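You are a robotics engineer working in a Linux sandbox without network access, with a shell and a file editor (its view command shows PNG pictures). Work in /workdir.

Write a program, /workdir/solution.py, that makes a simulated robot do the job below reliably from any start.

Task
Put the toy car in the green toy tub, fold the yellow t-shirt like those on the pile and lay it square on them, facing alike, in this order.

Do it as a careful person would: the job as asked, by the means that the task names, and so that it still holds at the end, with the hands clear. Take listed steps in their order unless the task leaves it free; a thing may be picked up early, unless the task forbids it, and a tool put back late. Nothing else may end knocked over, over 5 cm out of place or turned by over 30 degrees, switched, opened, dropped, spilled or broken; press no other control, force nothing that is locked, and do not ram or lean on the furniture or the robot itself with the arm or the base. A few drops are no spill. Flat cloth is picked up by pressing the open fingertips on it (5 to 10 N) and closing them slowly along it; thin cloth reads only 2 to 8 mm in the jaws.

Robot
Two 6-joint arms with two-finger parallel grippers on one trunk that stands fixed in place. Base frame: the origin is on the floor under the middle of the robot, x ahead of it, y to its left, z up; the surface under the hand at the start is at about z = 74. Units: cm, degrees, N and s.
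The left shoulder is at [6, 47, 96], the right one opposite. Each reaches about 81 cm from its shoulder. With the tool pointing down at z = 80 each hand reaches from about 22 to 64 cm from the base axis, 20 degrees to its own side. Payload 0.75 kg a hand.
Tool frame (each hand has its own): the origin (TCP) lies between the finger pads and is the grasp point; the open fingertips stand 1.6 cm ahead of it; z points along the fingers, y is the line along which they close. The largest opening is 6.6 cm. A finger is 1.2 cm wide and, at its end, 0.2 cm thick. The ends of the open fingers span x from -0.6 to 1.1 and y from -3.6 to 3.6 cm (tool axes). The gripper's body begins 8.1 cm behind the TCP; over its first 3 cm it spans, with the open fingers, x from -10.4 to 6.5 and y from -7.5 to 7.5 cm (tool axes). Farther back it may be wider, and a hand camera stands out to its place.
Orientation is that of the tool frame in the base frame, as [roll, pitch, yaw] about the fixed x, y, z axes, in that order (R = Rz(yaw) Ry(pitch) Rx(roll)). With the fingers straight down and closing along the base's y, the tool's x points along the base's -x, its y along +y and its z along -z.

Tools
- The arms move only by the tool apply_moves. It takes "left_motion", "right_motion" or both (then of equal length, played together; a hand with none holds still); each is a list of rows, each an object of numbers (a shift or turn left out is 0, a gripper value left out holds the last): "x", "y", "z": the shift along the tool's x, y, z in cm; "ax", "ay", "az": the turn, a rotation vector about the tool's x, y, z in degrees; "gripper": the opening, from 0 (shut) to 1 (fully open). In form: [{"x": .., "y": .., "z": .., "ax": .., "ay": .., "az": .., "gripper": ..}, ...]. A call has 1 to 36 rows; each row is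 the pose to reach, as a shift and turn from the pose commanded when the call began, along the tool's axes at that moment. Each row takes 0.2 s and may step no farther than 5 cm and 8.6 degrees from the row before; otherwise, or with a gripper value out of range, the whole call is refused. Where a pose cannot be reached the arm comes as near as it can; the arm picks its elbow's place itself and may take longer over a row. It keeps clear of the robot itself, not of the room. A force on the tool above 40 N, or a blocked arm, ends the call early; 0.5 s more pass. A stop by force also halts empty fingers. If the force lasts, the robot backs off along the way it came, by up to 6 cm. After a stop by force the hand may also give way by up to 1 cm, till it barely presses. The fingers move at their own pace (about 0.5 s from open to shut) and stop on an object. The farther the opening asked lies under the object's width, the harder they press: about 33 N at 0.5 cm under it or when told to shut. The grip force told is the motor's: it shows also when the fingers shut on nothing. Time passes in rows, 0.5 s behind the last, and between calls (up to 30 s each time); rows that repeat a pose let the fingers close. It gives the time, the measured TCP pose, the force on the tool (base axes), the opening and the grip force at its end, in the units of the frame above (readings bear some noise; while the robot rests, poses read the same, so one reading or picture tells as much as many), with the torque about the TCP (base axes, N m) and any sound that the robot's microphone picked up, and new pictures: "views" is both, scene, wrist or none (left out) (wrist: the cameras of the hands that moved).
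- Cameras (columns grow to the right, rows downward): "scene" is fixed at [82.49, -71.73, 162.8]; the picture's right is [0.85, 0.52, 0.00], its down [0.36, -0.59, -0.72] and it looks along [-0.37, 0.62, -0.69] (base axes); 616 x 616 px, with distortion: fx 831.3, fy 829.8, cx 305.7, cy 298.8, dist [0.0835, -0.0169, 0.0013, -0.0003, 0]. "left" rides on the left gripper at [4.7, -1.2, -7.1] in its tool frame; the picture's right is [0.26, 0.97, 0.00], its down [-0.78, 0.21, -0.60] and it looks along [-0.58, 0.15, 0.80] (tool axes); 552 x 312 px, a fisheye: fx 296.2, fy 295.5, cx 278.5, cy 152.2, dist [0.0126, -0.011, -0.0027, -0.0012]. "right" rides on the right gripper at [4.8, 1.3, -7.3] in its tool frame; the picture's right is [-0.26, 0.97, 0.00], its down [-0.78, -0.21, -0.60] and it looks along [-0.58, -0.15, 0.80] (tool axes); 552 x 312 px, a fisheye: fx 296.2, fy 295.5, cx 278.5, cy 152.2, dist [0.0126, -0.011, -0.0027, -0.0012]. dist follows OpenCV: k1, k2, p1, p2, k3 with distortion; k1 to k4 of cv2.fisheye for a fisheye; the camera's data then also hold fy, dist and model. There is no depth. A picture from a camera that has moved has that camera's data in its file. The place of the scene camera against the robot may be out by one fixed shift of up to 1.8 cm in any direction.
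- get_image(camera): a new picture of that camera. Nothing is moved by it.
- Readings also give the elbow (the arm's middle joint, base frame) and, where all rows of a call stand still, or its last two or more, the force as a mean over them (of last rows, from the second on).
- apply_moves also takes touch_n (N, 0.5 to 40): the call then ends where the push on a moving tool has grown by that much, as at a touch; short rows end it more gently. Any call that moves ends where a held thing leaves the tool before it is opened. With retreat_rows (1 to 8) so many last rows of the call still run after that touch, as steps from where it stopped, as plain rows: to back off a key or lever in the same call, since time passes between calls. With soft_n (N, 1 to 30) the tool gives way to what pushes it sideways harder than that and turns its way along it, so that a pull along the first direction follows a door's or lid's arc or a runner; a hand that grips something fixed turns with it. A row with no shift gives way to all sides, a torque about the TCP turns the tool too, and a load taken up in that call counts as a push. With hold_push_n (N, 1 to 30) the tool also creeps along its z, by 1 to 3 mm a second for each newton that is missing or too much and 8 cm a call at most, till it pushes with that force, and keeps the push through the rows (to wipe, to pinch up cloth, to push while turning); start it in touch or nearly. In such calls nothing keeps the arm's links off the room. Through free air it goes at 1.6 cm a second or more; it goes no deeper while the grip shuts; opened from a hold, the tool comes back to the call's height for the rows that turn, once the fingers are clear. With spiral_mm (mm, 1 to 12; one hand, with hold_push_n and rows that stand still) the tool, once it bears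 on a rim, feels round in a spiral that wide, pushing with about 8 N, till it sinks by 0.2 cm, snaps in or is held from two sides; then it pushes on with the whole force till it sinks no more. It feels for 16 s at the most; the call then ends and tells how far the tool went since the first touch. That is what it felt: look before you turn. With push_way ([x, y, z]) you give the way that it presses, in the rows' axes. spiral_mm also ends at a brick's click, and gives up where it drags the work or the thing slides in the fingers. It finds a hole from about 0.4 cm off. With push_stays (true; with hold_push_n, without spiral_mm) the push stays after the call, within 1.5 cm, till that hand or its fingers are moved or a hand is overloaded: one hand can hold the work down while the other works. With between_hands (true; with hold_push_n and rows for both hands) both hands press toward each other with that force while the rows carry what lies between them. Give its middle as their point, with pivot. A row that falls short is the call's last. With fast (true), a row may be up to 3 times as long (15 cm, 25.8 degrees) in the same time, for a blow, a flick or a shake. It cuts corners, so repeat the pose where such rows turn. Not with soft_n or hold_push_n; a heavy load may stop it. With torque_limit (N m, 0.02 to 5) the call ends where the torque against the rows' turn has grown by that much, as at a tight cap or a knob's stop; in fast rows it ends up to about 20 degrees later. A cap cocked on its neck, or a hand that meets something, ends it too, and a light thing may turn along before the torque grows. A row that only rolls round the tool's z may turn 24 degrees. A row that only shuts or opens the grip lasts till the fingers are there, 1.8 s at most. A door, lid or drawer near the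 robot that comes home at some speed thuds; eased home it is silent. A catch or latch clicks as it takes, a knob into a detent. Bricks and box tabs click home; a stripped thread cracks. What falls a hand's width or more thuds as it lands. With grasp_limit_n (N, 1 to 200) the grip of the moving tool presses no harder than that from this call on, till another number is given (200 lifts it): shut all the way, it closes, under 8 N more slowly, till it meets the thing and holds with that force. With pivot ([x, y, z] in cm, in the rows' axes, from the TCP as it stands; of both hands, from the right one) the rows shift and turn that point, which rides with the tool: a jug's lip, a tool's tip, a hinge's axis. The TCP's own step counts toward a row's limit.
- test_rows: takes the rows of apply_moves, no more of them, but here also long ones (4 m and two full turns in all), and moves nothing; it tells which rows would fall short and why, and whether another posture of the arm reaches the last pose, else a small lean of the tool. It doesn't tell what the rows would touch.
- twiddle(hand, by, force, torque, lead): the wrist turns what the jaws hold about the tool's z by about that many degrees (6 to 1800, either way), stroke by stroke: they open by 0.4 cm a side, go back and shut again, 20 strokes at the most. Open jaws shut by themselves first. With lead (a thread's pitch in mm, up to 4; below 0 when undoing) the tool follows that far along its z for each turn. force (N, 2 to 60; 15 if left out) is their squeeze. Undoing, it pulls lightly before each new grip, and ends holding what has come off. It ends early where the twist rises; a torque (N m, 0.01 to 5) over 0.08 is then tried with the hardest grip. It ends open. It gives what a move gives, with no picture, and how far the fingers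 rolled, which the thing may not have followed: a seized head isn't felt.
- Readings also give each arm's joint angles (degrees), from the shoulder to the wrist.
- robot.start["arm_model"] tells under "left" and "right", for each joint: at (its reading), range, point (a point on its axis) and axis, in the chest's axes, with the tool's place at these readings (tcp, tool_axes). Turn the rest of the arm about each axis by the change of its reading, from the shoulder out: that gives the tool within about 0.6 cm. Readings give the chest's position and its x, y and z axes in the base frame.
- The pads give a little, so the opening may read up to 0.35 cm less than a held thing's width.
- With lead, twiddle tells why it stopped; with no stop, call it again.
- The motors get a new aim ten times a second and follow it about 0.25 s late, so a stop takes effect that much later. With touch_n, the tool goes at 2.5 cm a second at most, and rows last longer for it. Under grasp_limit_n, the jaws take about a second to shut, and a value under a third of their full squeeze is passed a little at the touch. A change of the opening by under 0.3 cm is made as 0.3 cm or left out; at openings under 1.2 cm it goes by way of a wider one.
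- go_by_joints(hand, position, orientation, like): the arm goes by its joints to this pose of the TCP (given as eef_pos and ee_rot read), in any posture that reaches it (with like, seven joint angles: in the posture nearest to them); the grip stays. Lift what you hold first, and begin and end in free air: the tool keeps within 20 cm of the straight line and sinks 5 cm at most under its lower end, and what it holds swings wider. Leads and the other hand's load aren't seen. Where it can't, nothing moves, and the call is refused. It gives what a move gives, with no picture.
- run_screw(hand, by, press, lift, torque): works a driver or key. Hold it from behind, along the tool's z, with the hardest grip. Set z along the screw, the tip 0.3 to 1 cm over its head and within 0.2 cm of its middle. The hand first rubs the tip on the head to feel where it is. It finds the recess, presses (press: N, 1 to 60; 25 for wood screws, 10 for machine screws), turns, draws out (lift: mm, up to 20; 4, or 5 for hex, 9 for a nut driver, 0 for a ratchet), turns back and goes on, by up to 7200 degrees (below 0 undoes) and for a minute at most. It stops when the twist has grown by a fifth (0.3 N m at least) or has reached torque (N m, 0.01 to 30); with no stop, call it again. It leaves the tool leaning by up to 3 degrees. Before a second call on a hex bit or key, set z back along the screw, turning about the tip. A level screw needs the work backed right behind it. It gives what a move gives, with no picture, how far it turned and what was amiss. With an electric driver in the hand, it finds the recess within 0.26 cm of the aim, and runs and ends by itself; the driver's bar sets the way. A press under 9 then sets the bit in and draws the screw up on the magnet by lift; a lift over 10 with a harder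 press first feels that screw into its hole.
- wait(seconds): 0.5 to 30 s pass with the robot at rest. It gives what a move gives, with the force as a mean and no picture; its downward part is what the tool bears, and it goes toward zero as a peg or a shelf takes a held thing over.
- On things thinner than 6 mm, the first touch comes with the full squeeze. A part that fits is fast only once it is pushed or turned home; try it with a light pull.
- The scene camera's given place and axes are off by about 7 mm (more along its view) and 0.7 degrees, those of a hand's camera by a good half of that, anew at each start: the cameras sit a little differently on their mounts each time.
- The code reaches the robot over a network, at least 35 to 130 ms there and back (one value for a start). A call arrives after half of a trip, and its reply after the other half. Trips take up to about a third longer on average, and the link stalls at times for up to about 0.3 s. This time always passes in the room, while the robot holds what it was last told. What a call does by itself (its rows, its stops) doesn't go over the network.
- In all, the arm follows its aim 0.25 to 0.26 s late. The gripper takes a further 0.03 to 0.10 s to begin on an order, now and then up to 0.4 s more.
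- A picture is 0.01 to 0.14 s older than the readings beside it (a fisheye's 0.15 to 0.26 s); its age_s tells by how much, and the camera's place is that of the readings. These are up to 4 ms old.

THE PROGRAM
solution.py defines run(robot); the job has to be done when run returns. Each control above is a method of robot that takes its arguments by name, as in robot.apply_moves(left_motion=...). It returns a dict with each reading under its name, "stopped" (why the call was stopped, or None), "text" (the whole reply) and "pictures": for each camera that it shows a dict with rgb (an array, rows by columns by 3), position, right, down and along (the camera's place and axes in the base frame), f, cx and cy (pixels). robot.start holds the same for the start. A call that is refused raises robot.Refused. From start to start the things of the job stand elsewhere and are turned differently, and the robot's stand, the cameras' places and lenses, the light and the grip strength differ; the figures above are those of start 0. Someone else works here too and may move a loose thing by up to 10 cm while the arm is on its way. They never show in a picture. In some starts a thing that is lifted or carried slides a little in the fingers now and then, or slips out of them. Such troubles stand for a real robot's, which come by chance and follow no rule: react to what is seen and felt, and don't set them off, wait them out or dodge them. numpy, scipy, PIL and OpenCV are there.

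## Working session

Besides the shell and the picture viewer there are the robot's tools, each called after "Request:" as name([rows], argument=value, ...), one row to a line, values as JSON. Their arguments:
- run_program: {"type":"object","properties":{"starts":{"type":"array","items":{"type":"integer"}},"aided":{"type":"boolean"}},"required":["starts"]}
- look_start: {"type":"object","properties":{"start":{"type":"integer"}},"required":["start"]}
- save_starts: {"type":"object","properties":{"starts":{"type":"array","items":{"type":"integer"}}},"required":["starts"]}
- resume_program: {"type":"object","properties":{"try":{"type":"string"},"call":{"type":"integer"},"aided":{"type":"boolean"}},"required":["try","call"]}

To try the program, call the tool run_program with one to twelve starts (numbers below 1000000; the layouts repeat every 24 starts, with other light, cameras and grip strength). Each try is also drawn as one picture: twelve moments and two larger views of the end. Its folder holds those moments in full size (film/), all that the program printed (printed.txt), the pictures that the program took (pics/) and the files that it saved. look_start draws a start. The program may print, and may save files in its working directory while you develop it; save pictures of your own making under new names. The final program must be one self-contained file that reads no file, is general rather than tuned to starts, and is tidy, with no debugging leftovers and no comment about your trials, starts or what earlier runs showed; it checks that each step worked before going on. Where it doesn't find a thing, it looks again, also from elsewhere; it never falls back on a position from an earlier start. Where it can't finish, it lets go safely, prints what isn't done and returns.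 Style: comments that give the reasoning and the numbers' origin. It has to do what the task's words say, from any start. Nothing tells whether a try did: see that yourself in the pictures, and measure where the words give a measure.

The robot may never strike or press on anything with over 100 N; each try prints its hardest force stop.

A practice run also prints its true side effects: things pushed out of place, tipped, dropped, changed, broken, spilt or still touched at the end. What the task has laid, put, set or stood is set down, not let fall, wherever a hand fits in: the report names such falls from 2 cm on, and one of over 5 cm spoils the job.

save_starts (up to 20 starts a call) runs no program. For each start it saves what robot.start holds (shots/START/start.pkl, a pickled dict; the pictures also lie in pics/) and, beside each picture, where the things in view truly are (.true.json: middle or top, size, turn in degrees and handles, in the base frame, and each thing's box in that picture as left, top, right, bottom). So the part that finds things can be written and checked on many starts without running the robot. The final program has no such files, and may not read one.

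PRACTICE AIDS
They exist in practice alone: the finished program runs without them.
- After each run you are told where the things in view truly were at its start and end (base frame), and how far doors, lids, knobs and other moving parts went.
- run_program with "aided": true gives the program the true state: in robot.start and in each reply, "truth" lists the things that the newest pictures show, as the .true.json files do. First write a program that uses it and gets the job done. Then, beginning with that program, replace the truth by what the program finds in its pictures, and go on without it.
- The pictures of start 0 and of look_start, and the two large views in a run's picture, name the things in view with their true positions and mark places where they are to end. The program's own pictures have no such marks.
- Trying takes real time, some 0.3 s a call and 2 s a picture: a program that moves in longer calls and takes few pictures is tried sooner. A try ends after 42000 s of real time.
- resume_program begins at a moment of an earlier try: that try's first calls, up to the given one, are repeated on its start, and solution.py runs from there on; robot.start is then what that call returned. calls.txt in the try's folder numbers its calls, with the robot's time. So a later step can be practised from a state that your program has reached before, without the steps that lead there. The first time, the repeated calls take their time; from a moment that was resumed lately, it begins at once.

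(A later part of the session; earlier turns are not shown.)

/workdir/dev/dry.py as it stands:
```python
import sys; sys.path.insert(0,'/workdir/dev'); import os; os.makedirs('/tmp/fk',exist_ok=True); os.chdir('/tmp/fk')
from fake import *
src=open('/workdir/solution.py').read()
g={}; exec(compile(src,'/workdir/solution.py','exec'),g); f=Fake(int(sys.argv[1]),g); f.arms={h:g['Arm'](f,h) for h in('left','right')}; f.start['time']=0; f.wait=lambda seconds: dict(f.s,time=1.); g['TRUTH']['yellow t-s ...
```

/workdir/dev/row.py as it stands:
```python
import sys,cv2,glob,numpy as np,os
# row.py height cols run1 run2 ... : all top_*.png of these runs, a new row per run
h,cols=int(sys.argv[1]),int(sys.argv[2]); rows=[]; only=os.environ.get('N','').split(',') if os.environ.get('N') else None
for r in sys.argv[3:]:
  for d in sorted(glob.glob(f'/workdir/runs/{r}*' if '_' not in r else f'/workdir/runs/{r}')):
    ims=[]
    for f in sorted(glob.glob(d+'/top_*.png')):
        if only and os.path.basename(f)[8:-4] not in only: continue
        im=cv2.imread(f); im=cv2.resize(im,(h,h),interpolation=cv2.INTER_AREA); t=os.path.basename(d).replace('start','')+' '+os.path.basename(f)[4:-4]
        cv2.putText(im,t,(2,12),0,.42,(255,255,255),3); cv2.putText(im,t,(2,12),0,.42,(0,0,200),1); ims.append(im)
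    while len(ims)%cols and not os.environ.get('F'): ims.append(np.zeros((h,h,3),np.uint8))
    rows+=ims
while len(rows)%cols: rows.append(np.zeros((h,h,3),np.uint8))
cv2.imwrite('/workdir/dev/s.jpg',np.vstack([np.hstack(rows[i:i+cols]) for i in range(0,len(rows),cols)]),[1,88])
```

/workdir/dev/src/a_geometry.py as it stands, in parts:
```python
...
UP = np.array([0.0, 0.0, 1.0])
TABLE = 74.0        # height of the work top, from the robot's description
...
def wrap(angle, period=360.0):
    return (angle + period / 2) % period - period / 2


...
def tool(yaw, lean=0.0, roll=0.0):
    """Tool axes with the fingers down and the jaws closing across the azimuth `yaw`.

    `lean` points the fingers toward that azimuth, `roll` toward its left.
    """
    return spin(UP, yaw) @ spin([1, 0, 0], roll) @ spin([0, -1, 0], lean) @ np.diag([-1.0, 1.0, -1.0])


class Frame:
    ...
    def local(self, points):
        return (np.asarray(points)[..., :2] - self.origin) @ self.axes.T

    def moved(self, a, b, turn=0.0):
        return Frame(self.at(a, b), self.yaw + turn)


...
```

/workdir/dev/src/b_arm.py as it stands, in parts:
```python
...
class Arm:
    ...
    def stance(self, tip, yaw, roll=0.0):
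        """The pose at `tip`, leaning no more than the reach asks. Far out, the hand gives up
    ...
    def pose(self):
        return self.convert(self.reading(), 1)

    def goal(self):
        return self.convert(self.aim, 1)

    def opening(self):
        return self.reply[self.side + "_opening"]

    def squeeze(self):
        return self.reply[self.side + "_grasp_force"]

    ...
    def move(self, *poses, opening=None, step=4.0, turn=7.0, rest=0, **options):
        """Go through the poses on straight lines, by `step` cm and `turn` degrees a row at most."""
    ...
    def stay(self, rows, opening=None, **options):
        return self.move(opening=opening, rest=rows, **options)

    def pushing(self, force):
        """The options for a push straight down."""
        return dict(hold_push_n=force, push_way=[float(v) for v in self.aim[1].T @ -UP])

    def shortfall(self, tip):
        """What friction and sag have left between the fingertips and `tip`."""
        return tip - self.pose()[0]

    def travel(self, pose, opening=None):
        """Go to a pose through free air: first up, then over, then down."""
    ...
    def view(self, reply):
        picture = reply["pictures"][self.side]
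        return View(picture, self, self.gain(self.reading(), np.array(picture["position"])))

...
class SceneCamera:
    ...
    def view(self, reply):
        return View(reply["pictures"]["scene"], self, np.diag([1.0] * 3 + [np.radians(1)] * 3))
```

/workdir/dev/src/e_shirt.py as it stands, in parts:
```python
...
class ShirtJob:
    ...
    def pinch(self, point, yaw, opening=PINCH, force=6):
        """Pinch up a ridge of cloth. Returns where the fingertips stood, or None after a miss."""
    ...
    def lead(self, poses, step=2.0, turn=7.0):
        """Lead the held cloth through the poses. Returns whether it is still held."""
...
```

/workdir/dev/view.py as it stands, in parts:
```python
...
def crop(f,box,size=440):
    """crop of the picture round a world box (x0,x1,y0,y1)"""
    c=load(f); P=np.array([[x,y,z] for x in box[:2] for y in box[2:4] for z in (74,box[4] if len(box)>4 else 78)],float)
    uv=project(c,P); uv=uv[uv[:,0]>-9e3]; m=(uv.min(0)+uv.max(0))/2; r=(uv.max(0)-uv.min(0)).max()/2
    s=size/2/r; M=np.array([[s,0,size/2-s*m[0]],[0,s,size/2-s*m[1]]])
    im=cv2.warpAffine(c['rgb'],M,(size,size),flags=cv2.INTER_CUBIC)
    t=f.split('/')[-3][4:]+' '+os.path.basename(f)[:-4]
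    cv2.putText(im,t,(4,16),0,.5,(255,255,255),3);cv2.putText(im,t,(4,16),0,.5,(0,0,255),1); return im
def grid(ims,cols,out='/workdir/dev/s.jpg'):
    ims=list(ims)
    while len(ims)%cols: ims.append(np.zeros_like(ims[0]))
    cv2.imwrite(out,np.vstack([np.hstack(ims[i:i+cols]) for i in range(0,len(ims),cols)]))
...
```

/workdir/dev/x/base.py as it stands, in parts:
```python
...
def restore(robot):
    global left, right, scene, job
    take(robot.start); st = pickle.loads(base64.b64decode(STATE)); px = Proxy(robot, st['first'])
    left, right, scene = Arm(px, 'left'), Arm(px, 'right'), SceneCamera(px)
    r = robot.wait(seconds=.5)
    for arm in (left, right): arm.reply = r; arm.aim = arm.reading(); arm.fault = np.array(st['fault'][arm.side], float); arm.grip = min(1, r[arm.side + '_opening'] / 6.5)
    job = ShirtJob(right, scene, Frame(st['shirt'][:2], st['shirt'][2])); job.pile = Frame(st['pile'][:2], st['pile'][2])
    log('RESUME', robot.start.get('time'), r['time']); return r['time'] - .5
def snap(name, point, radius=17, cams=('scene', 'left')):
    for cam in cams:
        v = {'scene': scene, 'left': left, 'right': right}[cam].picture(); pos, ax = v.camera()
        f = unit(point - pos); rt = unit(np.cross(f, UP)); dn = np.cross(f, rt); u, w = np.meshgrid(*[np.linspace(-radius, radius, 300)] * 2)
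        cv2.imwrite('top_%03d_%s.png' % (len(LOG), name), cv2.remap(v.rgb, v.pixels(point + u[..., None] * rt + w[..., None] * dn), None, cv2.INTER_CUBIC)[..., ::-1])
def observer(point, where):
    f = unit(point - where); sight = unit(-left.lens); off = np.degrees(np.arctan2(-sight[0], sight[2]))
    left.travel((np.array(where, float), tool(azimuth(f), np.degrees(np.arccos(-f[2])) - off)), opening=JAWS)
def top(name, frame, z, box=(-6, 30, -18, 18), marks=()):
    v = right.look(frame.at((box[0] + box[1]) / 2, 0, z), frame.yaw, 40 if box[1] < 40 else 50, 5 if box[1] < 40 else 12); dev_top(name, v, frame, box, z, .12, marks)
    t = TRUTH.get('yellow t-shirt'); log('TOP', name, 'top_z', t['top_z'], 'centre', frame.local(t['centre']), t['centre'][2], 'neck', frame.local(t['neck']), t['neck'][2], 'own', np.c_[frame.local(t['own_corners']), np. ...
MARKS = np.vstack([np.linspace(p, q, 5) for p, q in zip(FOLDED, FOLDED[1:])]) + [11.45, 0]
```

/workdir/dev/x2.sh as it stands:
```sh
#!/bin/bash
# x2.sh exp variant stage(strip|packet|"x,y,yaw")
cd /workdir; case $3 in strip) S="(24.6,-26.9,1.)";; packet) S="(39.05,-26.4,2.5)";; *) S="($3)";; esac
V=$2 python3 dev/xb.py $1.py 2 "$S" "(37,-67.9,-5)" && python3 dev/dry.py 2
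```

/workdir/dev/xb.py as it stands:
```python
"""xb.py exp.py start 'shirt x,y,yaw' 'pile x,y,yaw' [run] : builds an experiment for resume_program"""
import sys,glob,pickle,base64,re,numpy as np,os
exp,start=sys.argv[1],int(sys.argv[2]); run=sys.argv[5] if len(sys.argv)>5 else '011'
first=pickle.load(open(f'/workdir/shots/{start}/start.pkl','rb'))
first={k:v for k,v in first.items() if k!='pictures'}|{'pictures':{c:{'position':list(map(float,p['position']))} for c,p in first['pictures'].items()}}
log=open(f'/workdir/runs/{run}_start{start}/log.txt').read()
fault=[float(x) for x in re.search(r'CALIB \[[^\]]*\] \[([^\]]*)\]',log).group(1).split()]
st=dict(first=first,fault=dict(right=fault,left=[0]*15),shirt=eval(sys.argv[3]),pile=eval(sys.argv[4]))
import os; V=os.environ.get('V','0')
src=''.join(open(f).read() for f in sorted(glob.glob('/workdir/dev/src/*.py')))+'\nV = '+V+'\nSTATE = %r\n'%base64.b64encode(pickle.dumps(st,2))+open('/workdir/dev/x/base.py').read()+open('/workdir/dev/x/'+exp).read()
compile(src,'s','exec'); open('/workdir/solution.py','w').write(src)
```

View /workdir/dev/s.jpg

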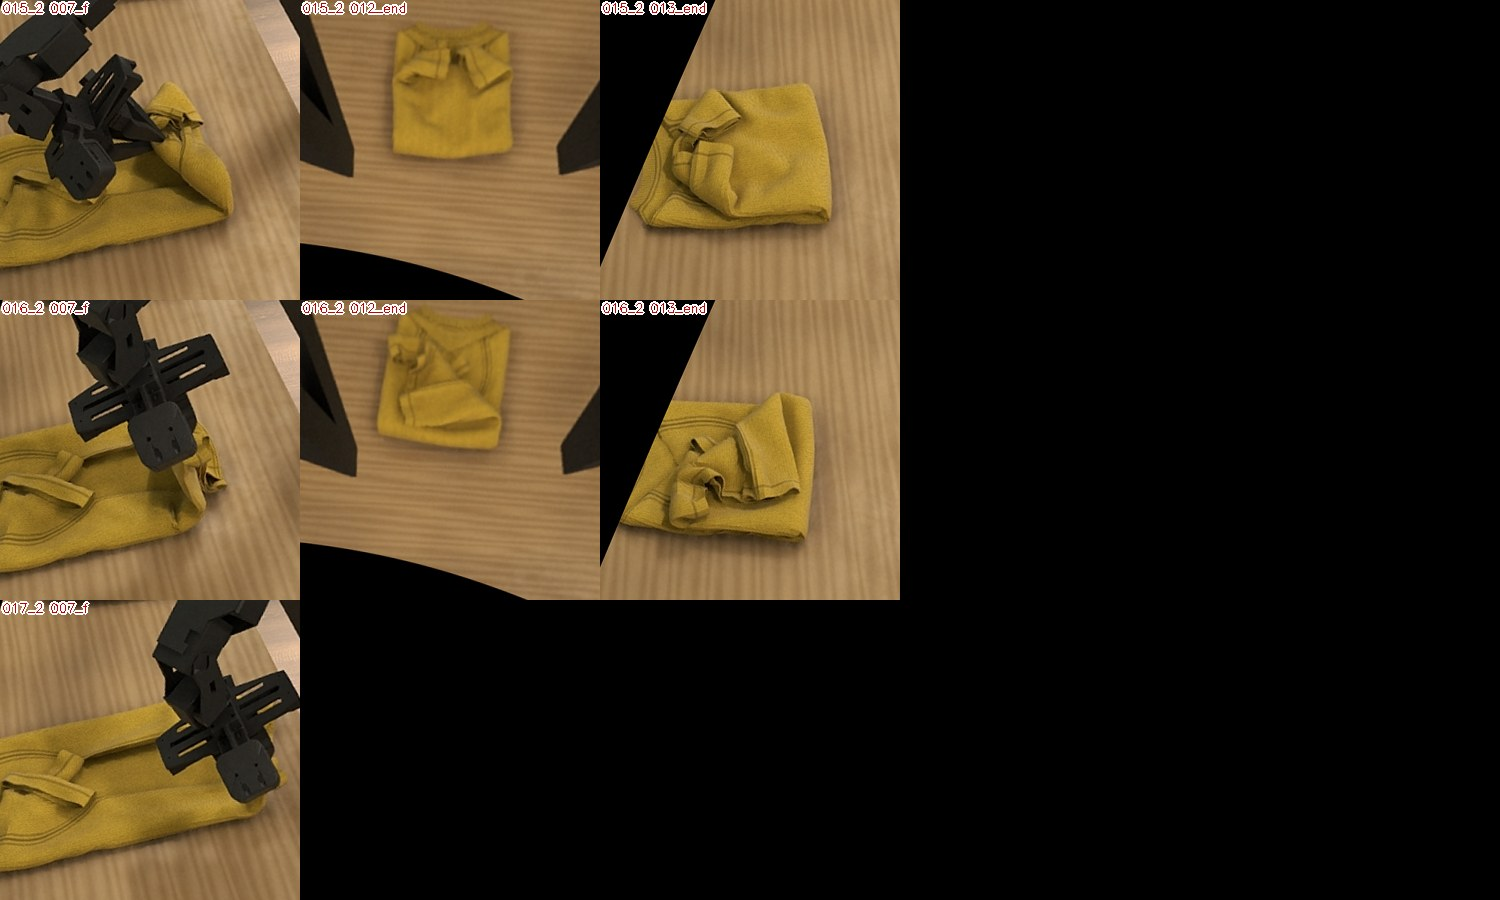

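```bash
cd /workdir
tail -4 runs/015_start2/calls.txt; cat > dev/x/h2.py <<'E'

def scoop(packet, tilt, depth, opening):
    axes = tool(packet.yaw + 90, 0, -tilt); low = -np.sign(axes[2, 1]) * axes[:, 1] * opening / 2
    at = lambda a, z: (packet.at(a, 0, TABLE + z) - low, axes)
    right.travel(at(-2.5, 4), opening=opening); right.move(at(-2.5, 1.2), step=2, rest=1)
    fix = right.shortfall(at(-2.5, 1.2)[0]) * [1, 1, 0]
    right.move((at(-2.5, 1.2)[0] + fix, axes), rest=4, **right.pushing(2)); z0 = right.pose()[0][2]
    right.move((np.append(right.goal()[0][:2], z0 + .9), axes), step=.4, rest=1); log('LIFTED', right.pose()[0][2] - z0)
    right.move((right.goal()[0] + (depth + 2.5) * packet.ahead, axes), step=1); log('SLID', right.pose()[0][2] - z0)
    snap('sc', packet.at(3, 0, 77), 12, ('scene',))
    tip = right.pose()[0]; right.stay(3, opening=0, grasp_limit_n=30)
    return tip
def hang_over(packet, pile, a0, k):
    yaw = packet.yaw + 90
    way = [(right.goal()[0] + 2 * UP, right.goal()[1])] + [right.stance(packet.at(a, 0, TABLE + z), yaw, r) for a, z, r in ((a0 + 3, 10, -20 * k), (a0 + 7, 19, 0), (a0 + 8, 27, 0))]
    job.lead(way); hang = way[-1][0]
    topz = TABLE + 4.2; over, turn = pile.at(13, 0, topz + 23), wrap(pile.yaw - packet.yaw) - 180
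    way = [right.stance(hang + (over - hang) * t, yaw + turn * t) for t in np.linspace(0, 1, 13)[1:]]
    job.lead(way[:6], turn=6); snap('hang', way[5][0] - 11 * UP, 16, ('left',)); job.lead(way[6:], turn=6)
    return yaw + turn, topz
def run(robot):
    restore(robot); packet, pile = job.shirt, job.pile; log('VARIANT', V); observer(np.array([45, -50, 88.]), np.array([42, 0, 97.]))
    start = job.pinch(packet.at(2.3, 0, TABLE + 1.5), packet.yaw + 90, 6.6, 7) if V == 0 else scoop(packet, 50, 4, 5.5)
    yaw, topz = hang_over(packet, pile, packet.local(start)[0], V > 0)
    end = -11.45 + (-.5, 3.5)[V]; T = np.linspace(0, 1, 9)
    way = [right.stance(pile.at(13 + (end - 13) * t, 0, topz + 1.8 + 17.5 * (1 - t) ** 1.2), yaw, (30, 45)[V] * t) for t in T]
    job.lead(way[:5], step=1.5); snap('lay', pile.at(0, 0, 84), 16, ('left',)); job.lead(way[5:], step=1.5); snap('laid', pile.at(0, 0, 80), 16, ('scene',))
    if V == 0: job.lead([right.stance(pile.at(end + 3.5, 0, topz + 1.5), yaw, 30)], step=1)
    right.stay(3, opening=(4.5, 3, 3)[V]); tip, axes = right.goal(); right.move((tip - 5 * axes[:, 2], axes), (tip - 5 * axes[:, 2] + 4 * UP, axes), step=1.5)
    top('end', pile.moved(-11.45, 0), 80, marks=MARKS); snap('end', pile.at(0, 0, 80), 16, ('left',))
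E
for v in 1 0; do dev/x2.sh h2 $v 45.8,-26.3,1; done
```

```text
101 195.0 s apply_moves
102 198.7 s apply_moves
103 198.8 s get_image
104 199.0 s get_image
  !! reach right 37 [18, 19] [ 34. -65. 110.] [ 53. -17. 119. -49.]
dry 41
  !! reach right 37 [17, 18] [ 34. -65. 110.] [ 53. -17. 119. -49.]
dry 42
```

Request:
resume_program(try="015_start2", call=104, aided=true)

```text
start 2: the program ran to its end; ended at 246 s after 21 calls; force stops 0; side effects: none; picture: runs/018_start2/film.png
truly, at the start (base frame, cm): toy car middle [34.1, 5.4, 76.2], turned 75.0 degrees; toy tub top [47.3, 14.6, 74.4], turned -100.0 degrees; yellow t-shirt middle [49.2, -24.7, 74.2], its own corners (two of the hem, then the upper outer ends) [[28.9, -44.7, 74.2], [23.8, -11.8, 74.2], [56.7, 2.0, 74.3], [64.5, -47.9, 74.3]], the middle of its top edge [69.2, -21.6, 74.2], 100% lying open; green toy tub middle [47.3, 14.6, 76.2], turned -100.0 degrees
truly, at the end (base frame, cm): toy car middle [47.4, 14.5, 76.6], turned 80.0 degrees; toy tub top [47.3, 14.6, 74.4], turned -100.0 degrees; yellow t-shirt middle [31.9, -65.4, 79.4], its own corners (two of the hem, then the upper outer ends) [[40.5, -58.5, 78.4], [40.9, -70.2, 79.7], [35.1, -62.7, 80.8], [35.8, -66.2, 79.8]], the middle of its top edge [43.0, -66.9, 81.4], 25% lying open; green toy tub middle [47.3, 14.6, 76.2], turned -100.0 degrees; folded blue t-shirt middle [36.7, -67.7, 77.1], turned -97.0 degrees; folded red t-shirt middle [37.9, -67.9, 75.0], turned -99.0 degrees
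```

```bash
cd /workdir && dev/x2.sh h2 1 45.8,-26.3,1 >/dev/null
```

```text
(no output)
```

Request:
resume_program(try="015_start2", call=104, aided=true)

```text
start 2: the program ran to its end; ended at 244 s after 22 calls; force stops 0; side effects: none; picture: runs/019_start2/film.png
truly, at the start (base frame, cm): toy car middle [34.1, 5.4, 76.2], turned 75.0 degrees; toy tub top [47.3, 14.6, 74.4], turned -100.0 degrees; yellow t-shirt middle [49.2, -24.7, 74.2], its own corners (two of the hem, then the upper outer ends) [[28.9, -44.7, 74.2], [23.8, -11.8, 74.2], [56.7, 2.0, 74.3], [64.5, -47.9, 74.3]], the middle of its top edge [69.2, -21.6, 74.2], 100% lying open; green toy tub middle [47.3, 14.6, 76.2], turned -100.0 degrees
truly, at the end (base frame, cm): toy car middle [47.4, 14.5, 76.6], turned 80.0 degrees; toy tub top [47.3, 14.6, 74.4], turned -100.0 degrees; yellow t-shirt middle [54.5, -26.0, 75.4], its own corners (two of the hem, then the upper outer ends) [[59.6, -26.4, 77.9], [59.4, -25.5, 78.0], [58.6, -28.4, 75.1], [58.8, -23.9, 75.1]], the middle of its top edge [65.9, -26.0, 74.2], 28% lying open; green toy tub middle [47.3, 14.6, 76.2], turned -100.0 degrees; folded blue t-shirt middle [37.0, -67.7, 77.1], turned -96.0 degrees; folded red t-shirt middle [38.0, -68.0, 75.0], turned -99.0 degrees
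```

```bash
cd /workdir && for r in 018 019; do grep -E "VARIANT|PINCH|TOP|stopped|REACH|LIFTED|SLID|scoop" runs/${r}_start2/log.txt | cut -c1-250; done; python3 dev/row.py 250 6 018 019
```

```text
VARIANT 0
PINCH off [ 0.46  0.16 -1.07] 0.89 33.1
TOP end top_z 82.8 centre [6.15 2.05] 79.4 neck [17.34  1.52] 81.4 own [[14.1, 9.7, 78.4], [15.5, -2.0, 79.7], [9.1, 5.0, 80.8], [10.1, 1.6, 79.8]] corners [[-4.0, 9.7], [-0.7, -8.4], [16.6, -3.9], [13.8, 10.9]]
VARIANT 1
2 scoop<run r 207.9 [ 46.2 -26.8  80.6] err [0.4 0.6 1.3] F [-0.6, 1.1, 2.9] op 5.51 0.0  
3 scoop<run r 209.2 [ 46.3 -26.7  77.8] err [0.1 0.5 1. ] F [-2.9, -2.0, 4.2] op 5.51 0.1  
4 scoop<run r 210.8 [ 46.1 -27.2  77.8] err [0.5 0.6 0.5] F [1.5, 1.3, 4.0] op 5.51 0.2  
5 scoop<run r 212.7 [ 46.1 -27.3  79.2] err [0.3 0.5 0.2] F [4.5, 4.6, -7.1] op 5.51 0.0  
LIFTED 1.1
6 scoop<run r 214.7 [ 52.6 -27.1  79.1] err [0.  0.3 0.5] F [-6.2, -3.5, 2.7] op 5.51 0.1  
SLID 1.44
8 scoop<run r 216.3 [ 52.6 -27.1  79.1] err [0.1 0.3 0.5] F [-5.9, -3.6, 3.5] op 0.0 26.3  
TOP end top_z 79.1 centre [25.23 43.27] 75.4 neck [36.59 44.26] 74.2 own [[30.3, 43.3, 77.9], [30.1, 44.2, 78.0], [29.5, 41.2, 75.1], [29.3, 45.7, 75.1]] corners [[15.5, 51.6], [17.7, 33.0], [36.8, 35.2], [34.9, 53.0]]
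```

View /workdir/dev/s.jpg

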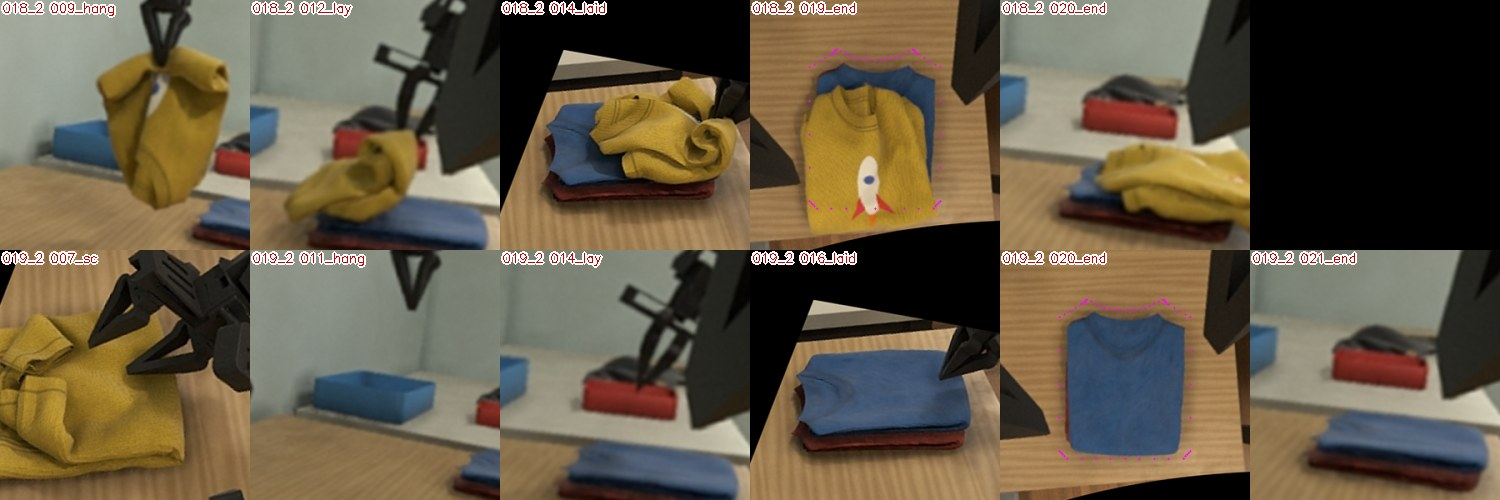

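```bash
cd /workdir && python3 - <<'E'
s=open('dev/x/h2.py').read()
a=s.index('def scoop'); b=s.index('def hang_over')
s=s[:a]+'''def scoop(packet, tilt, a0, slide, opening):
    axes = tool(packet.yaw + 90, 0, -tilt); low = -np.sign(axes[2, 1]) * axes[:, 1] * (opening / 2 + .2)
    at = lambda a, z: (packet.at(a, 0, TABLE + z) - low, axes)
    right.travel(at(a0, 4), opening=opening); right.move(at(a0, 2), step=2, rest=1)
    fix = right.shortfall(at(a0, 2)[0])
    right.move((at(a0, .2)[0] + fix, axes), step=1, rest=8, **right.pushing(3)); z0 = right.pose()[0][2]; log('TOUCH', z0 + low[2], packet.local(right.pose()[0] + low))
    if slide:
        right.move((np.append(right.goal()[0][:2], z0 + .1), axes), step=.4, rest=1); log('LIFTED', right.pose()[0][2] - z0)
        right.move((right.goal()[0] + slide * packet.ahead, axes), step=.7, touch_n=15); log('SLID', right.pose()[0][2] - z0, packet.local(right.pose()[0] + low))
    snap('sc', packet.at(3, 0, 77), 12, ('scene',))
    right.move((np.append(right.goal()[0][:2], z0 - .3), axes))
    tip = right.pose()[0]; right.stay(3, opening=0, grasp_limit_n=30); log('GRIP', right.opening(), right.squeeze())
    return tip
'''+s[b:s.index('def run')]+'''def run(robot):
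    restore(robot); packet, pile = job.shirt, job.pile; log('VARIANT', V); observer(np.array([45, -50, 88.]), np.array([42, 0, 97.]))
    start = scoop(packet, *((28, -.8, 0, 6.6), (50, -1.5, 4, 6.))[V])
    yaw, topz = hang_over(packet, pile, packet.local(start)[0], 1)
    end = -11.45 + 3; T = np.linspace(0, 1, 9)
    way = [right.stance(pile.at(13 + (end - 13) * t, 0, topz + 1.8 + 17.5 * (1 - t) ** 1.2), yaw, 50 * t) for t in T]
    job.lead(way[:5], step=1.5); snap('lay', pile.at(0, 0, 84), 16, ('left',)); job.lead(way[5:], step=1.5); snap('laid', pile.at(0, 0, 80), 16, ('scene',))
    right.stay(3, opening=3); tip, axes = right.goal(); right.move((tip - 5 * axes[:, 2], axes), (tip - 5 * axes[:, 2] + 4 * UP, axes), step=1.5)
    top('end', pile.moved(-11.45, 0), 80, marks=MARKS); snap('end', pile.at(0, 0, 80), 16, ('left',))
'''
open('dev/x/h3.py','w').write(s)
E
for v in 1 0; do dev/x2.sh h3 $v 45.8,-26.3,1; done
```

```text
  !! reach right 38 [18, 19] [ 34. -65. 110.] [ 53. -17. 119. -49.]
dry 42
  !! reach right 35 [18, 19] [ 34. -65. 110.] [ 53. -17. 119. -49.]
dry 39
```

Request:
resume_program(try="015_start2", call=104, aided=true)

```text
start 2: the program ran to its end; ended at 242 s after 21 calls; force stops 0; side effects: none; picture: runs/020_start2/film.png
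truly, at the start (base frame, cm): toy car middle [34.1, 5.4, 76.2], turned 75.0 degrees; toy tub top [47.3, 14.6, 74.4], turned -100.0 degrees; yellow t-shirt middle [49.2, -24.7, 74.2], its own corners (two of the hem, then the upper outer ends) [[28.9, -44.7, 74.2], [23.8, -11.8, 74.2], [56.7, 2.0, 74.3], [64.5, -47.9, 74.3]], the middle of its top edge [69.2, -21.6, 74.2], 100% lying open; green toy tub middle [47.3, 14.6, 76.2], turned -100.0 degrees
truly, at the end (base frame, cm): toy car middle [47.4, 14.5, 76.6], turned 80.0 degrees; toy tub top [47.3, 14.6, 74.4], turned -100.0 degrees; yellow t-shirt middle [54.4, -26.0, 75.4], its own corners (two of the hem, then the upper outer ends) [[59.7, -26.4, 77.9], [59.4, -25.5, 78.0], [58.6, -28.4, 75.1], [58.7, -23.9, 75.1]], the middle of its top edge [65.9, -26.0, 74.2], 27% lying open; green toy tub middle [47.3, 14.6, 76.2], turned -100.0 degrees; folded blue t-shirt middle [36.4, -67.6, 77.1], turned -97.0 degrees; folded red t-shirt middle [37.4, -67.9, 75.0], turned -99.0 degrees
```

```bash
cd /workdir && dev/x2.sh h3 1 45.8,-26.3,1 >/dev/null
```

```text
(no output)
```

Request:
resume_program(try="015_start2", call=104, aided=true)

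```text
start 2: the program ran to its end; ended at 246 s after 23 calls; force stops 0; side effects: none; picture: runs/021_start2/film.png
truly, at the start (base frame, cm): toy car middle [34.1, 5.4, 76.2], turned 75.0 degrees; toy tub top [47.3, 14.6, 74.4], turned -100.0 degrees; yellow t-shirt middle [49.2, -24.7, 74.2], its own corners (two of the hem, then the upper outer ends) [[28.9, -44.7, 74.2], [23.8, -11.8, 74.2], [56.7, 2.0, 74.3], [64.5, -47.9, 74.3]], the middle of its top edge [69.2, -21.6, 74.2], 100% lying open; green toy tub middle [47.3, 14.6, 76.2], turned -100.0 degrees
truly, at the end (base frame, cm): toy car middle [47.4, 14.5, 76.6], turned 80.0 degrees; toy tub top [47.3, 14.6, 74.4], turned -100.0 degrees; yellow t-shirt middle [37.0, -66.2, 79.9], its own corners (two of the hem, then the upper outer ends) [[47.2, -58.9, 77.3], [45.5, -73.9, 78.6], [40.4, -63.4, 79.9], [41.4, -68.4, 80.0]], the middle of its top edge [46.2, -69.0, 78.3], 27% lying open; green toy tub middle [47.3, 14.6, 76.2], turned -100.0 degrees; folded blue t-shirt middle [37.0, -67.7, 77.1], turned -96.0 degrees; folded red t-shirt middle [38.0, -68.0, 75.0], turned -99.0 degrees
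```

```bash
cd /workdir && for r in 020 021; do grep -E "VARIANT|PINCH|TOP|stopped|REACH|LIFTED|SLID|TOUCH|GRIP" runs/${r}_start2/log.txt | cut -c1-250; done; python3 dev/row.py 250 6 020 021
```

```text
VARIANT 0
TOUCH 74.5 [-0.15  0.36]
GRIP 0.0 25.7
TOP end top_z 79.1 centre [25.13 43.26] 75.4 neck [36.59 44.26] 74.2 own [[30.4, 43.3, 77.9], [30.1, 44.2, 78.0], [29.5, 41.2, 75.1], [29.2, 45.7, 75.1]] corners [[15.5, 51.5], [17.7, 33.1], [36.8, 35.2], [34.9, 52.9]]
VARIANT 1
TOUCH 74.11 [-1.37  0.23]
LIFTED -0.04
SLID 0.52 [2.51 0.05]
GRIP 0.51 32.9
TOP end top_z 83.7 centre [11.3   1.69] 79.9 neck [20.71 -0.29] 78.3 own [[20.8, 9.9, 77.3], [20.4, -5.2, 78.6], [14.4, 4.8, 79.9], [15.9, -0.1, 80.0]] corners [[3.0, -7.6], [22.0, -5.2], [20.4, 10.8], [2.9, 10.8]]
```

View /workdir/dev/s.jpg

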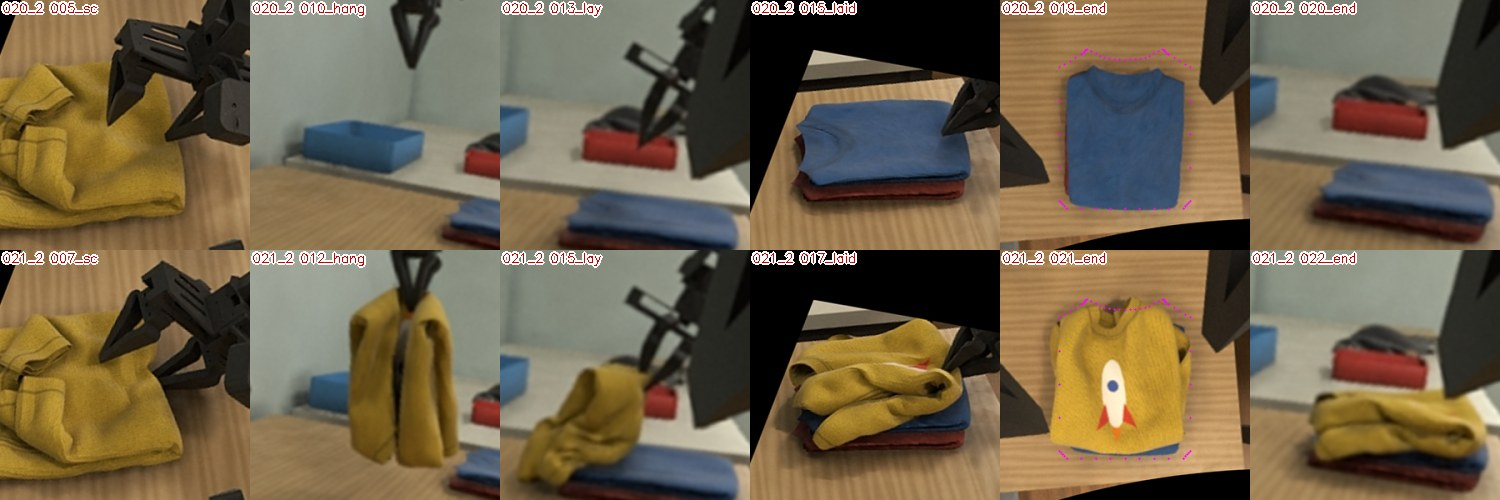

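```bash
cd /workdir
cat > dev/x/s1.py <<'E'

def run(robot):
    restore(robot); packet, pile = job.shirt, job.pile; log('VARIANT', V); observer(np.array([45, -50, 82.]), np.array([30, -2, 95.]))
    start = job.pinch(packet.at(10, 9.4 - 2.3, TABLE + 1.5), packet.yaw, 6.6, 7); L = packet.local(start); T = TABLE
    if V == 0:
        way = [(packet.at(10, L[1], T + 3), packet.yaw, 0), (packet.at(10, 3, T + 8), packet.yaw, 30), (packet.at(9, -5, T + 10), packet.yaw, 55), (packet.at(6, -15, T + 11), packet.yaw, 55),
               (pile.at(3, 16, T + 12), pile.yaw, 55), (pile.at(0, 8, T + 11), pile.yaw, 55), (pile.at(0, 0, T + 9), pile.yaw, 55), (pile.at(0, -6.5, T + 6.5), pile.yaw, 55)]
    else:
        way = [(packet.at(10, L[1], T + 3), packet.yaw, 0), (packet.at(10, 3, T + 12), packet.yaw, 0), (packet.at(8, -5, T + 21), packet.yaw, 0), (pile.at(6, 24, T + 24), pile.yaw, 0),
               (pile.at(0, 13, T + 23), pile.yaw, 10), (pile.at(0, 6, T + 16), pile.yaw, 30), (pile.at(0, -1, T + 10), pile.yaw, 50), (pile.at(0, -6.5, T + 6.5), pile.yaw, 55)]
    way = [right.stance(*w) for w in way]
    for i, j in ((0, 3), (3, 4), (4, 6), (6, 8)): job.lead(way[i:j], step=1.5); snap('w', way[j - 1][0] * [1, 1, 0] + [0, 6, 81], 17, ('scene',))
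    right.stay(3, opening=4); tip, axes = right.goal(); right.move((tip - 5 * axes[:, 2], axes), (tip - 5 * axes[:, 2] + 4 * UP, axes), step=1.5)
    top('end', pile.moved(-11.45, 0), 80, marks=MARKS); snap('end', pile.at(0, 0, 80), 16, ('scene',))
E
for v in 1 0; do dev/x2.sh s1 $v 45.8,-26.3,1; done
```

```text
  !! reach right 27 [3, 4, 5, 6] [ 37. -78.  85.] [ 57.  33. 118. -52.]
  !! reach right 29 [0, 9, 10] [ 37. -76.  91.] [ 56.  29. 120. -51.]
dry 32
  !! reach right 25 [3, 4, 5, 6] [ 37. -78.  85.] [ 57.  33. 118. -52.]
  !! reach right 27 [0, 9, 10] [ 37. -76.  91.] [ 56.  29. 120. -51.]
dry 30
```

Request:
resume_program(try="015_start2", call=104, aided=true)

```text
start 2: the program ran to its end; ended at 235 s after 20 calls; force stops 0; side effects: none; picture: runs/022_start2/film.png
truly, at the start (base frame, cm): toy car middle [34.1, 5.4, 76.2], turned 75.0 degrees; toy tub top [47.3, 14.6, 74.4], turned -100.0 degrees; yellow t-shirt middle [49.2, -24.7, 74.2], its own corners (two of the hem, then the upper outer ends) [[28.9, -44.7, 74.2], [23.8, -11.8, 74.2], [56.7, 2.0, 74.3], [64.5, -47.9, 74.3]], the middle of its top edge [69.2, -21.6, 74.2], 100% lying open; green toy tub middle [47.3, 14.6, 76.2], turned -100.0 degrees
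truly, at the end (base frame, cm): toy car middle [47.4, 14.5, 76.6], turned 80.0 degrees; toy tub top [47.3, 14.6, 74.4], turned -100.0 degrees; yellow t-shirt middle [38.1, -65.5, 79.7], its own corners (two of the hem, then the upper outer ends) [[47.8, -62.7, 77.1], [40.9, -70.0, 78.3], [41.9, -63.5, 80.3], [41.5, -66.9, 80.6]], the middle of its top edge [48.0, -65.9, 78.7], 25% lying open; green toy tub middle [47.3, 14.6, 76.2], turned -100.0 degrees; folded blue t-shirt middle [36.8, -69.8, 77.1], turned -95.0 degrees; folded red t-shirt middle [37.9, -69.4, 75.0], turned -99.0 degrees
```

```bash
cd /workdir && dev/x2.sh s1 1 45.8,-26.3,1 >/dev/null
```

```text
(no output)
```

Request:
resume_program(try="015_start2", call=104, aided=true)

```text
start 2: the program ran to its end; ended at 237 s after 20 calls; force stops 0; side effects: none; picture: runs/023_start2/film.png
truly, at the start (base frame, cm): toy car middle [34.1, 5.4, 76.2], turned 75.0 degrees; toy tub top [47.3, 14.6, 74.4], turned -100.0 degrees; yellow t-shirt middle [49.2, -24.7, 74.2], its own corners (two of the hem, then the upper outer ends) [[28.9, -44.7, 74.2], [23.8, -11.8, 74.2], [56.7, 2.0, 74.3], [64.5, -47.9, 74.3]], the middle of its top edge [69.2, -21.6, 74.2], 100% lying open; green toy tub middle [47.3, 14.6, 76.2], turned -100.0 degrees
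truly, at the end (base frame, cm): toy car middle [47.4, 14.5, 76.6], turned 80.0 degrees; toy tub top [47.3, 14.6, 74.4], turned -100.0 degrees; yellow t-shirt middle [37.5, -63.9, 78.5], its own corners (two of the hem, then the upper outer ends) [[49.8, -55.8, 74.2], [40.5, -71.7, 78.3], [39.2, -60.2, 78.8], [45.3, -54.3, 74.7]], the middle of its top edge [47.6, -64.1, 79.3], 30% lying open; green toy tub middle [47.3, 14.6, 76.2], turned -100.0 degrees; folded blue t-shirt middle [37.1, -69.1, 77.1], turned -96.0 degrees; folded red t-shirt middle [38.0, -69.3, 75.0], turned -99.0 degrees
```

```bash
cd /workdir && for r in 022 023; do grep -E "VARIANT|PINCH|TOP|stopped|REACH|LIFTED|SLID|TOUCH|GRIP" runs/${r}_start2/log.txt | cut -c1-250; done; python3 dev/row.py 250 6 022 023
```

```text
VARIANT 0
PINCH off [ 0.51 -0.2  -0.68] 0.78 21.3
TOP end top_z 82.2 centre [12.34  2.49] 79.7 neck [22.23  2.95] 78.7 own [[21.8, 6.1, 77.1], [15.5, -1.8, 78.3], [15.9, 4.8, 80.3], [15.8, 1.4, 80.6]] corners [[2.5, -4.8], [19.5, -6.7], [23.0, 10.9], [8.0, 11.5]]
VARIANT 1
PINCH off [ 0.51 -0.2  -0.68] 0.78 21.3
TOP end top_z 82.8 centre [11.6   4.03] 78.5 neck [21.68  4.71] 79.3 own [[23.1, 13.2, 74.2], [15.3, -3.5, 78.3], [13.0, 7.9, 78.8], [18.5, 14.3, 74.7]] corners [[2.8, -6.2], [20.0, -5.3], [23.1, 13.2], [7.2, 13.8]]
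```

View /workdir/dev/s.jpg

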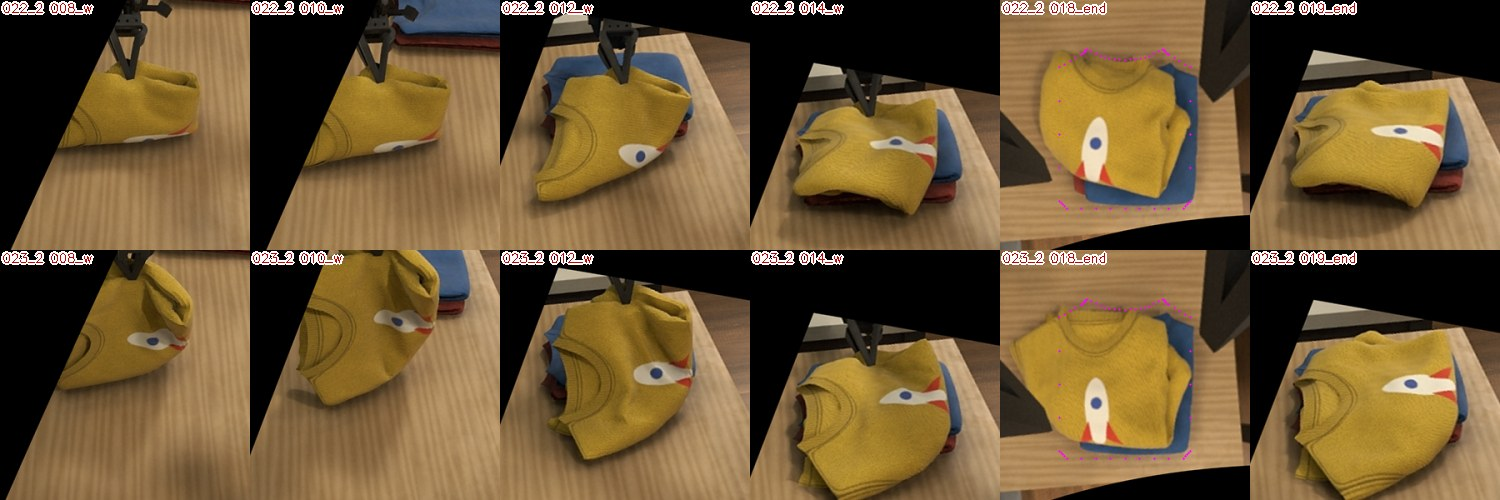

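```bash
cd /workdir
grep -E "^[0-9]+ " runs/022_start2/log.txt | cut -c1-150 | tail -9; ls runs/022_start2/pics runs/022_start2/film | tr '\n' ' '; python3 - <<'E'
exec(open('/workdir/dev/view.py').read())
fs=sorted(glob.glob('/workdir/runs/022_start2/pics/*_scene.png'))
ims=[crop(fs[-5],(44,66,-42,-22,84),480),crop(fs[-2],(26,48,-76,-56,84),480),cv2.resize(cv2.imread('/workdir/runs/022_start2/top_018_end.png'),(480,480),interpolation=cv2.INTER_CUBIC)]
grid(ims,3)
E
```

```text
5 pinch<run r 213.5 [ 55.4 -19.8  74.1] err [0.9 0.5 0.7] F [-6.2, -3.6, 9.9] op 0.78 22.5  
6 pinch<run r 214.8 [ 55.4 -19.8  76.3] err [ 0.4  0.2 -1.2] F [15.1, 7.8, -2.7] op 0.78 21.3  
7 lead<run r 217.8 [ 55.2 -30.6  84.5] err [ 0.4  0.2 -0.3] F [0.5, -0.4, 1.4] op 0.7 19.4  
9 lead<run r 220.0 [ 52.5 -40.6  85.5] err [ 0.2  0.7 -1.4] F [11.4, -2.0, -5.8] op 0.7 18.4  
11 lead<run r 224.2 [ 38.5 -59.1  85.7] err [ 0.2  0.8 -1.1] F [-5.9, 6.9, 2.8] op 0.7 19.0  
13 lead<run r 227.3 [ 37.3 -73.6  81.2] err [ 0.7  1.5 -1.5] F [-6.5, 12.0, 5.9] op 0.73 19.8  
15 run<<module> r 229.8 [ 37.3 -73.6  81.2] err [ 0.9  1.8 -0.9] F [-3.7, 6.9, 5.8] op 3.94 0.1  
16 run<<module> r 231.8 [ 37.  -77.7  88. ] err [ 0.1  1.  -3.1] F [-1.1, -0.6, -5.6] op 4.02 0.1  
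17 look<top r 234.7 [ 34.4 -64.7 109.7] err [-0.  -0.3 -1.9] F [9.5, -4.4, 4.7] op 6.59 0.0  
runs/022_start2/film: 00_199s.png 01_199s.png 02_199s.png 03_210s.png 04_218s.png 05_220s.png 06_220s.png 07_224s.png 08_227s.png 09_235s.png 10_235s.png 11_235s.png  runs/022_start2/pics: 132_scene.json 132_scene.png 142_scene.json 142_scene.png 144_scene.json 144_scene.png 146_scene.json 146_scene.png 148_scene.json 148_scene.png 152_right.json 152_right.png 153_scene.json 153_scene.png 
```

View /workdir/dev/s.jpg

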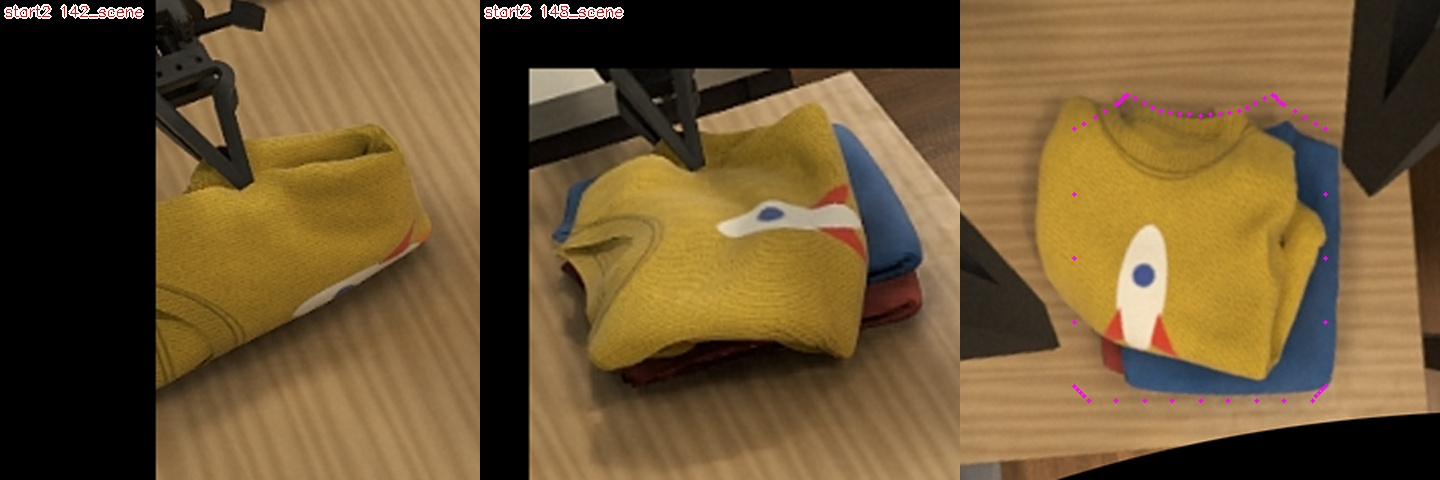

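```bash
cd /workdir && N=corner-1,side-1 F=1 python3 dev/row.py 250 6 011_start2 011_start8 011_start11 011_start12 011_start5 011_start10; for s in 2 8 11 12 5 10; do echo == $s; grep -E "PINCH|SLEEVE|TRACK|lead<turn" runs/011_start$s/log.txt | head -7 | cut -c1-130; done
```

```text
== 2
PINCH off [0.05 0.1  0.13] 0.32 32.8
48 lead<turn_corner r 80.1 [ 30.6 -35.3  76.6] err [ 0.4 -0.1  0.6] F [-3.5, -5.9, 3.4] op 0.3 33.1  
TRACK [ 25.38 -30.05] 9.83 0.84
SLEEVE [ 27.91 -21.57] -7.0 1.0 prof [9.3, 9.7, 11.0, 12.4, 13.6, 14.7]
PINCH off [ 0.22 -0.08  0.24] 0.3 33.1
60 lead<turn_sleeve r 104.6 [ 58.8 -23.2  76.2] err [ 0.3 -0.1  0.4] F [2.9, 2.9, 2.4] op 0.3 33.3  
TRACK [ 24.87 -29.73] 7.73 0.73
== 8
PINCH off [-0.    0.16  0.07] 0.35 23.7
44 lead<turn_corner r 69.2 [ 28.9 -33.2  76.1] err [ 0.2 -0.   0.6] F [-2.8, -4.8, 3.4] op 0.35 24.3  
TRACK [ 23.91 -28.86] 8.93 0.83
SLEEVE [ 27.93 -21.27] -7.57 1.0 prof [8.8, 9.3, 10.3, 11.5, 12.9, 14.1]
PINCH off [0.33 0.09 0.28] 0.35 23.8
56 lead<turn_sleeve r 92.7 [ 56.6 -20.3  76.3] err [ 0.1 -0.   0.2] F [-7.1, -6.5, 3.6] op 0.32 23.7  
TRACK [ 23.51 -28.52] 6.94 0.86
== 11
PINCH off [0.02 0.18 0.34] 0.31 33.1
44 lead<turn_corner r 71.8 [ 27.7 -40.1  76.1] err [ 0.3 -0.1  0.8] F [-2.4, -3.5, 4.1] op 0.31 33.2  
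TRACK [ 23.09 -34.22] 7.23 0.86
SLEEVE [ 27.9  -21.49] -6.62 1.0 prof [9.2, 9.5, 10.8, 12.0, 13.6, 14.7]
PINCH off [0.31 0.17 0.34] 0.31 32.7
56 lead<turn_sleeve r 100.0 [ 56.7 -27.8  75.8] err [ 0.2 -0.1  0.3] F [0.6, 0.4, 3.7] op 0.31 33.0  
TRACK [ 22.89 -34.13] 5.72 0.84
== 12
PINCH off [0.24 0.25 1.06] 0.33 33.2
44 lead<turn_corner r 73.0 [ 29.3 -23.1  75.2] err [ 0.1 -0.3  0.4] F [-2.4, -6.8, 3.7] op 0.33 33.5  
TRACK [ 24.35 -19.31] 10.28 0.86
SLEEVE [ 27.92 -21.28] -8.07 1.0 prof [9.4, 10.1, 10.8, 11.6, 13.0, 14.2]
PINCH off [0.32 0.25 0.98] 0.34 33.4
58 lead<turn_sleeve r 105.7 [ 56.8 -11.1  75.9] err [-0.1 -0.4  0. ] F [-8.6, -11.2, 5.4] op 0.35 33.5  
TRACK [ 23.23 -19.35] 9.49 0.62
== 5
PINCH off [0.12 0.16 0.39] 0.29 22.1
44 lead<turn_corner r 76.5 [ 39.4 -27.9  75.8] err [ 0.2 -0.   0.4] F [-4.9, -7.0, 3.1] op 0.29 22.2  
TRACK [ 34.39 -22.78] 8.02 0.87
SLEEVE [ 29.21 -22.23] -3.27 1.0 prof [13.7, 13.9, 14.6, 15.1, 15.0, 15.3]
PINCH off [0.56 0.23 0.85] 0.35 24.2
56 lead<turn_sleeve r 104.8 [ 65.9 -15.6  76.3] err [ 0.3 -1.1  1. ] F [2.2, 0.4, 3.6] op 0.33 24.5  REACH
57 lead<turn_sleeve r 105.6 [ 65.9 -15.6  76.3] err [ 0.1 -0.7  0.6] F [1.4, 0.4, 2.0] op 0.33 24.0  REACH
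== 10
PINCH off [0.19 0.16 0.17] 0.21 29.7
46 lead<turn_corner r 75.2 [ 39.9 -34.4  75.1] err [-0.  -0.2  0.4] F [-5.2, -5.7, 3.5] op 0.21 30.1  
TRACK [ 35.96 -28.07] 6.06 0.88
SLEEVE [ 28.58 -21.69] -5.93 0.98 prof [12.1, 12.5, 13.2, 13.7, 14.0, 14.9]
PINCH off [0.37 0.2  0.46] 0.34 29.8
58 lead<turn_sleeve r 103.6 [ 68.5 -22.6  75.6] err [ 0.1 -0.1  0.7] F [-17.3, -14.0, 11.0] op 0.32 29.3  
TRACK [ 35.22 -27.92] 4.66 0.64
```

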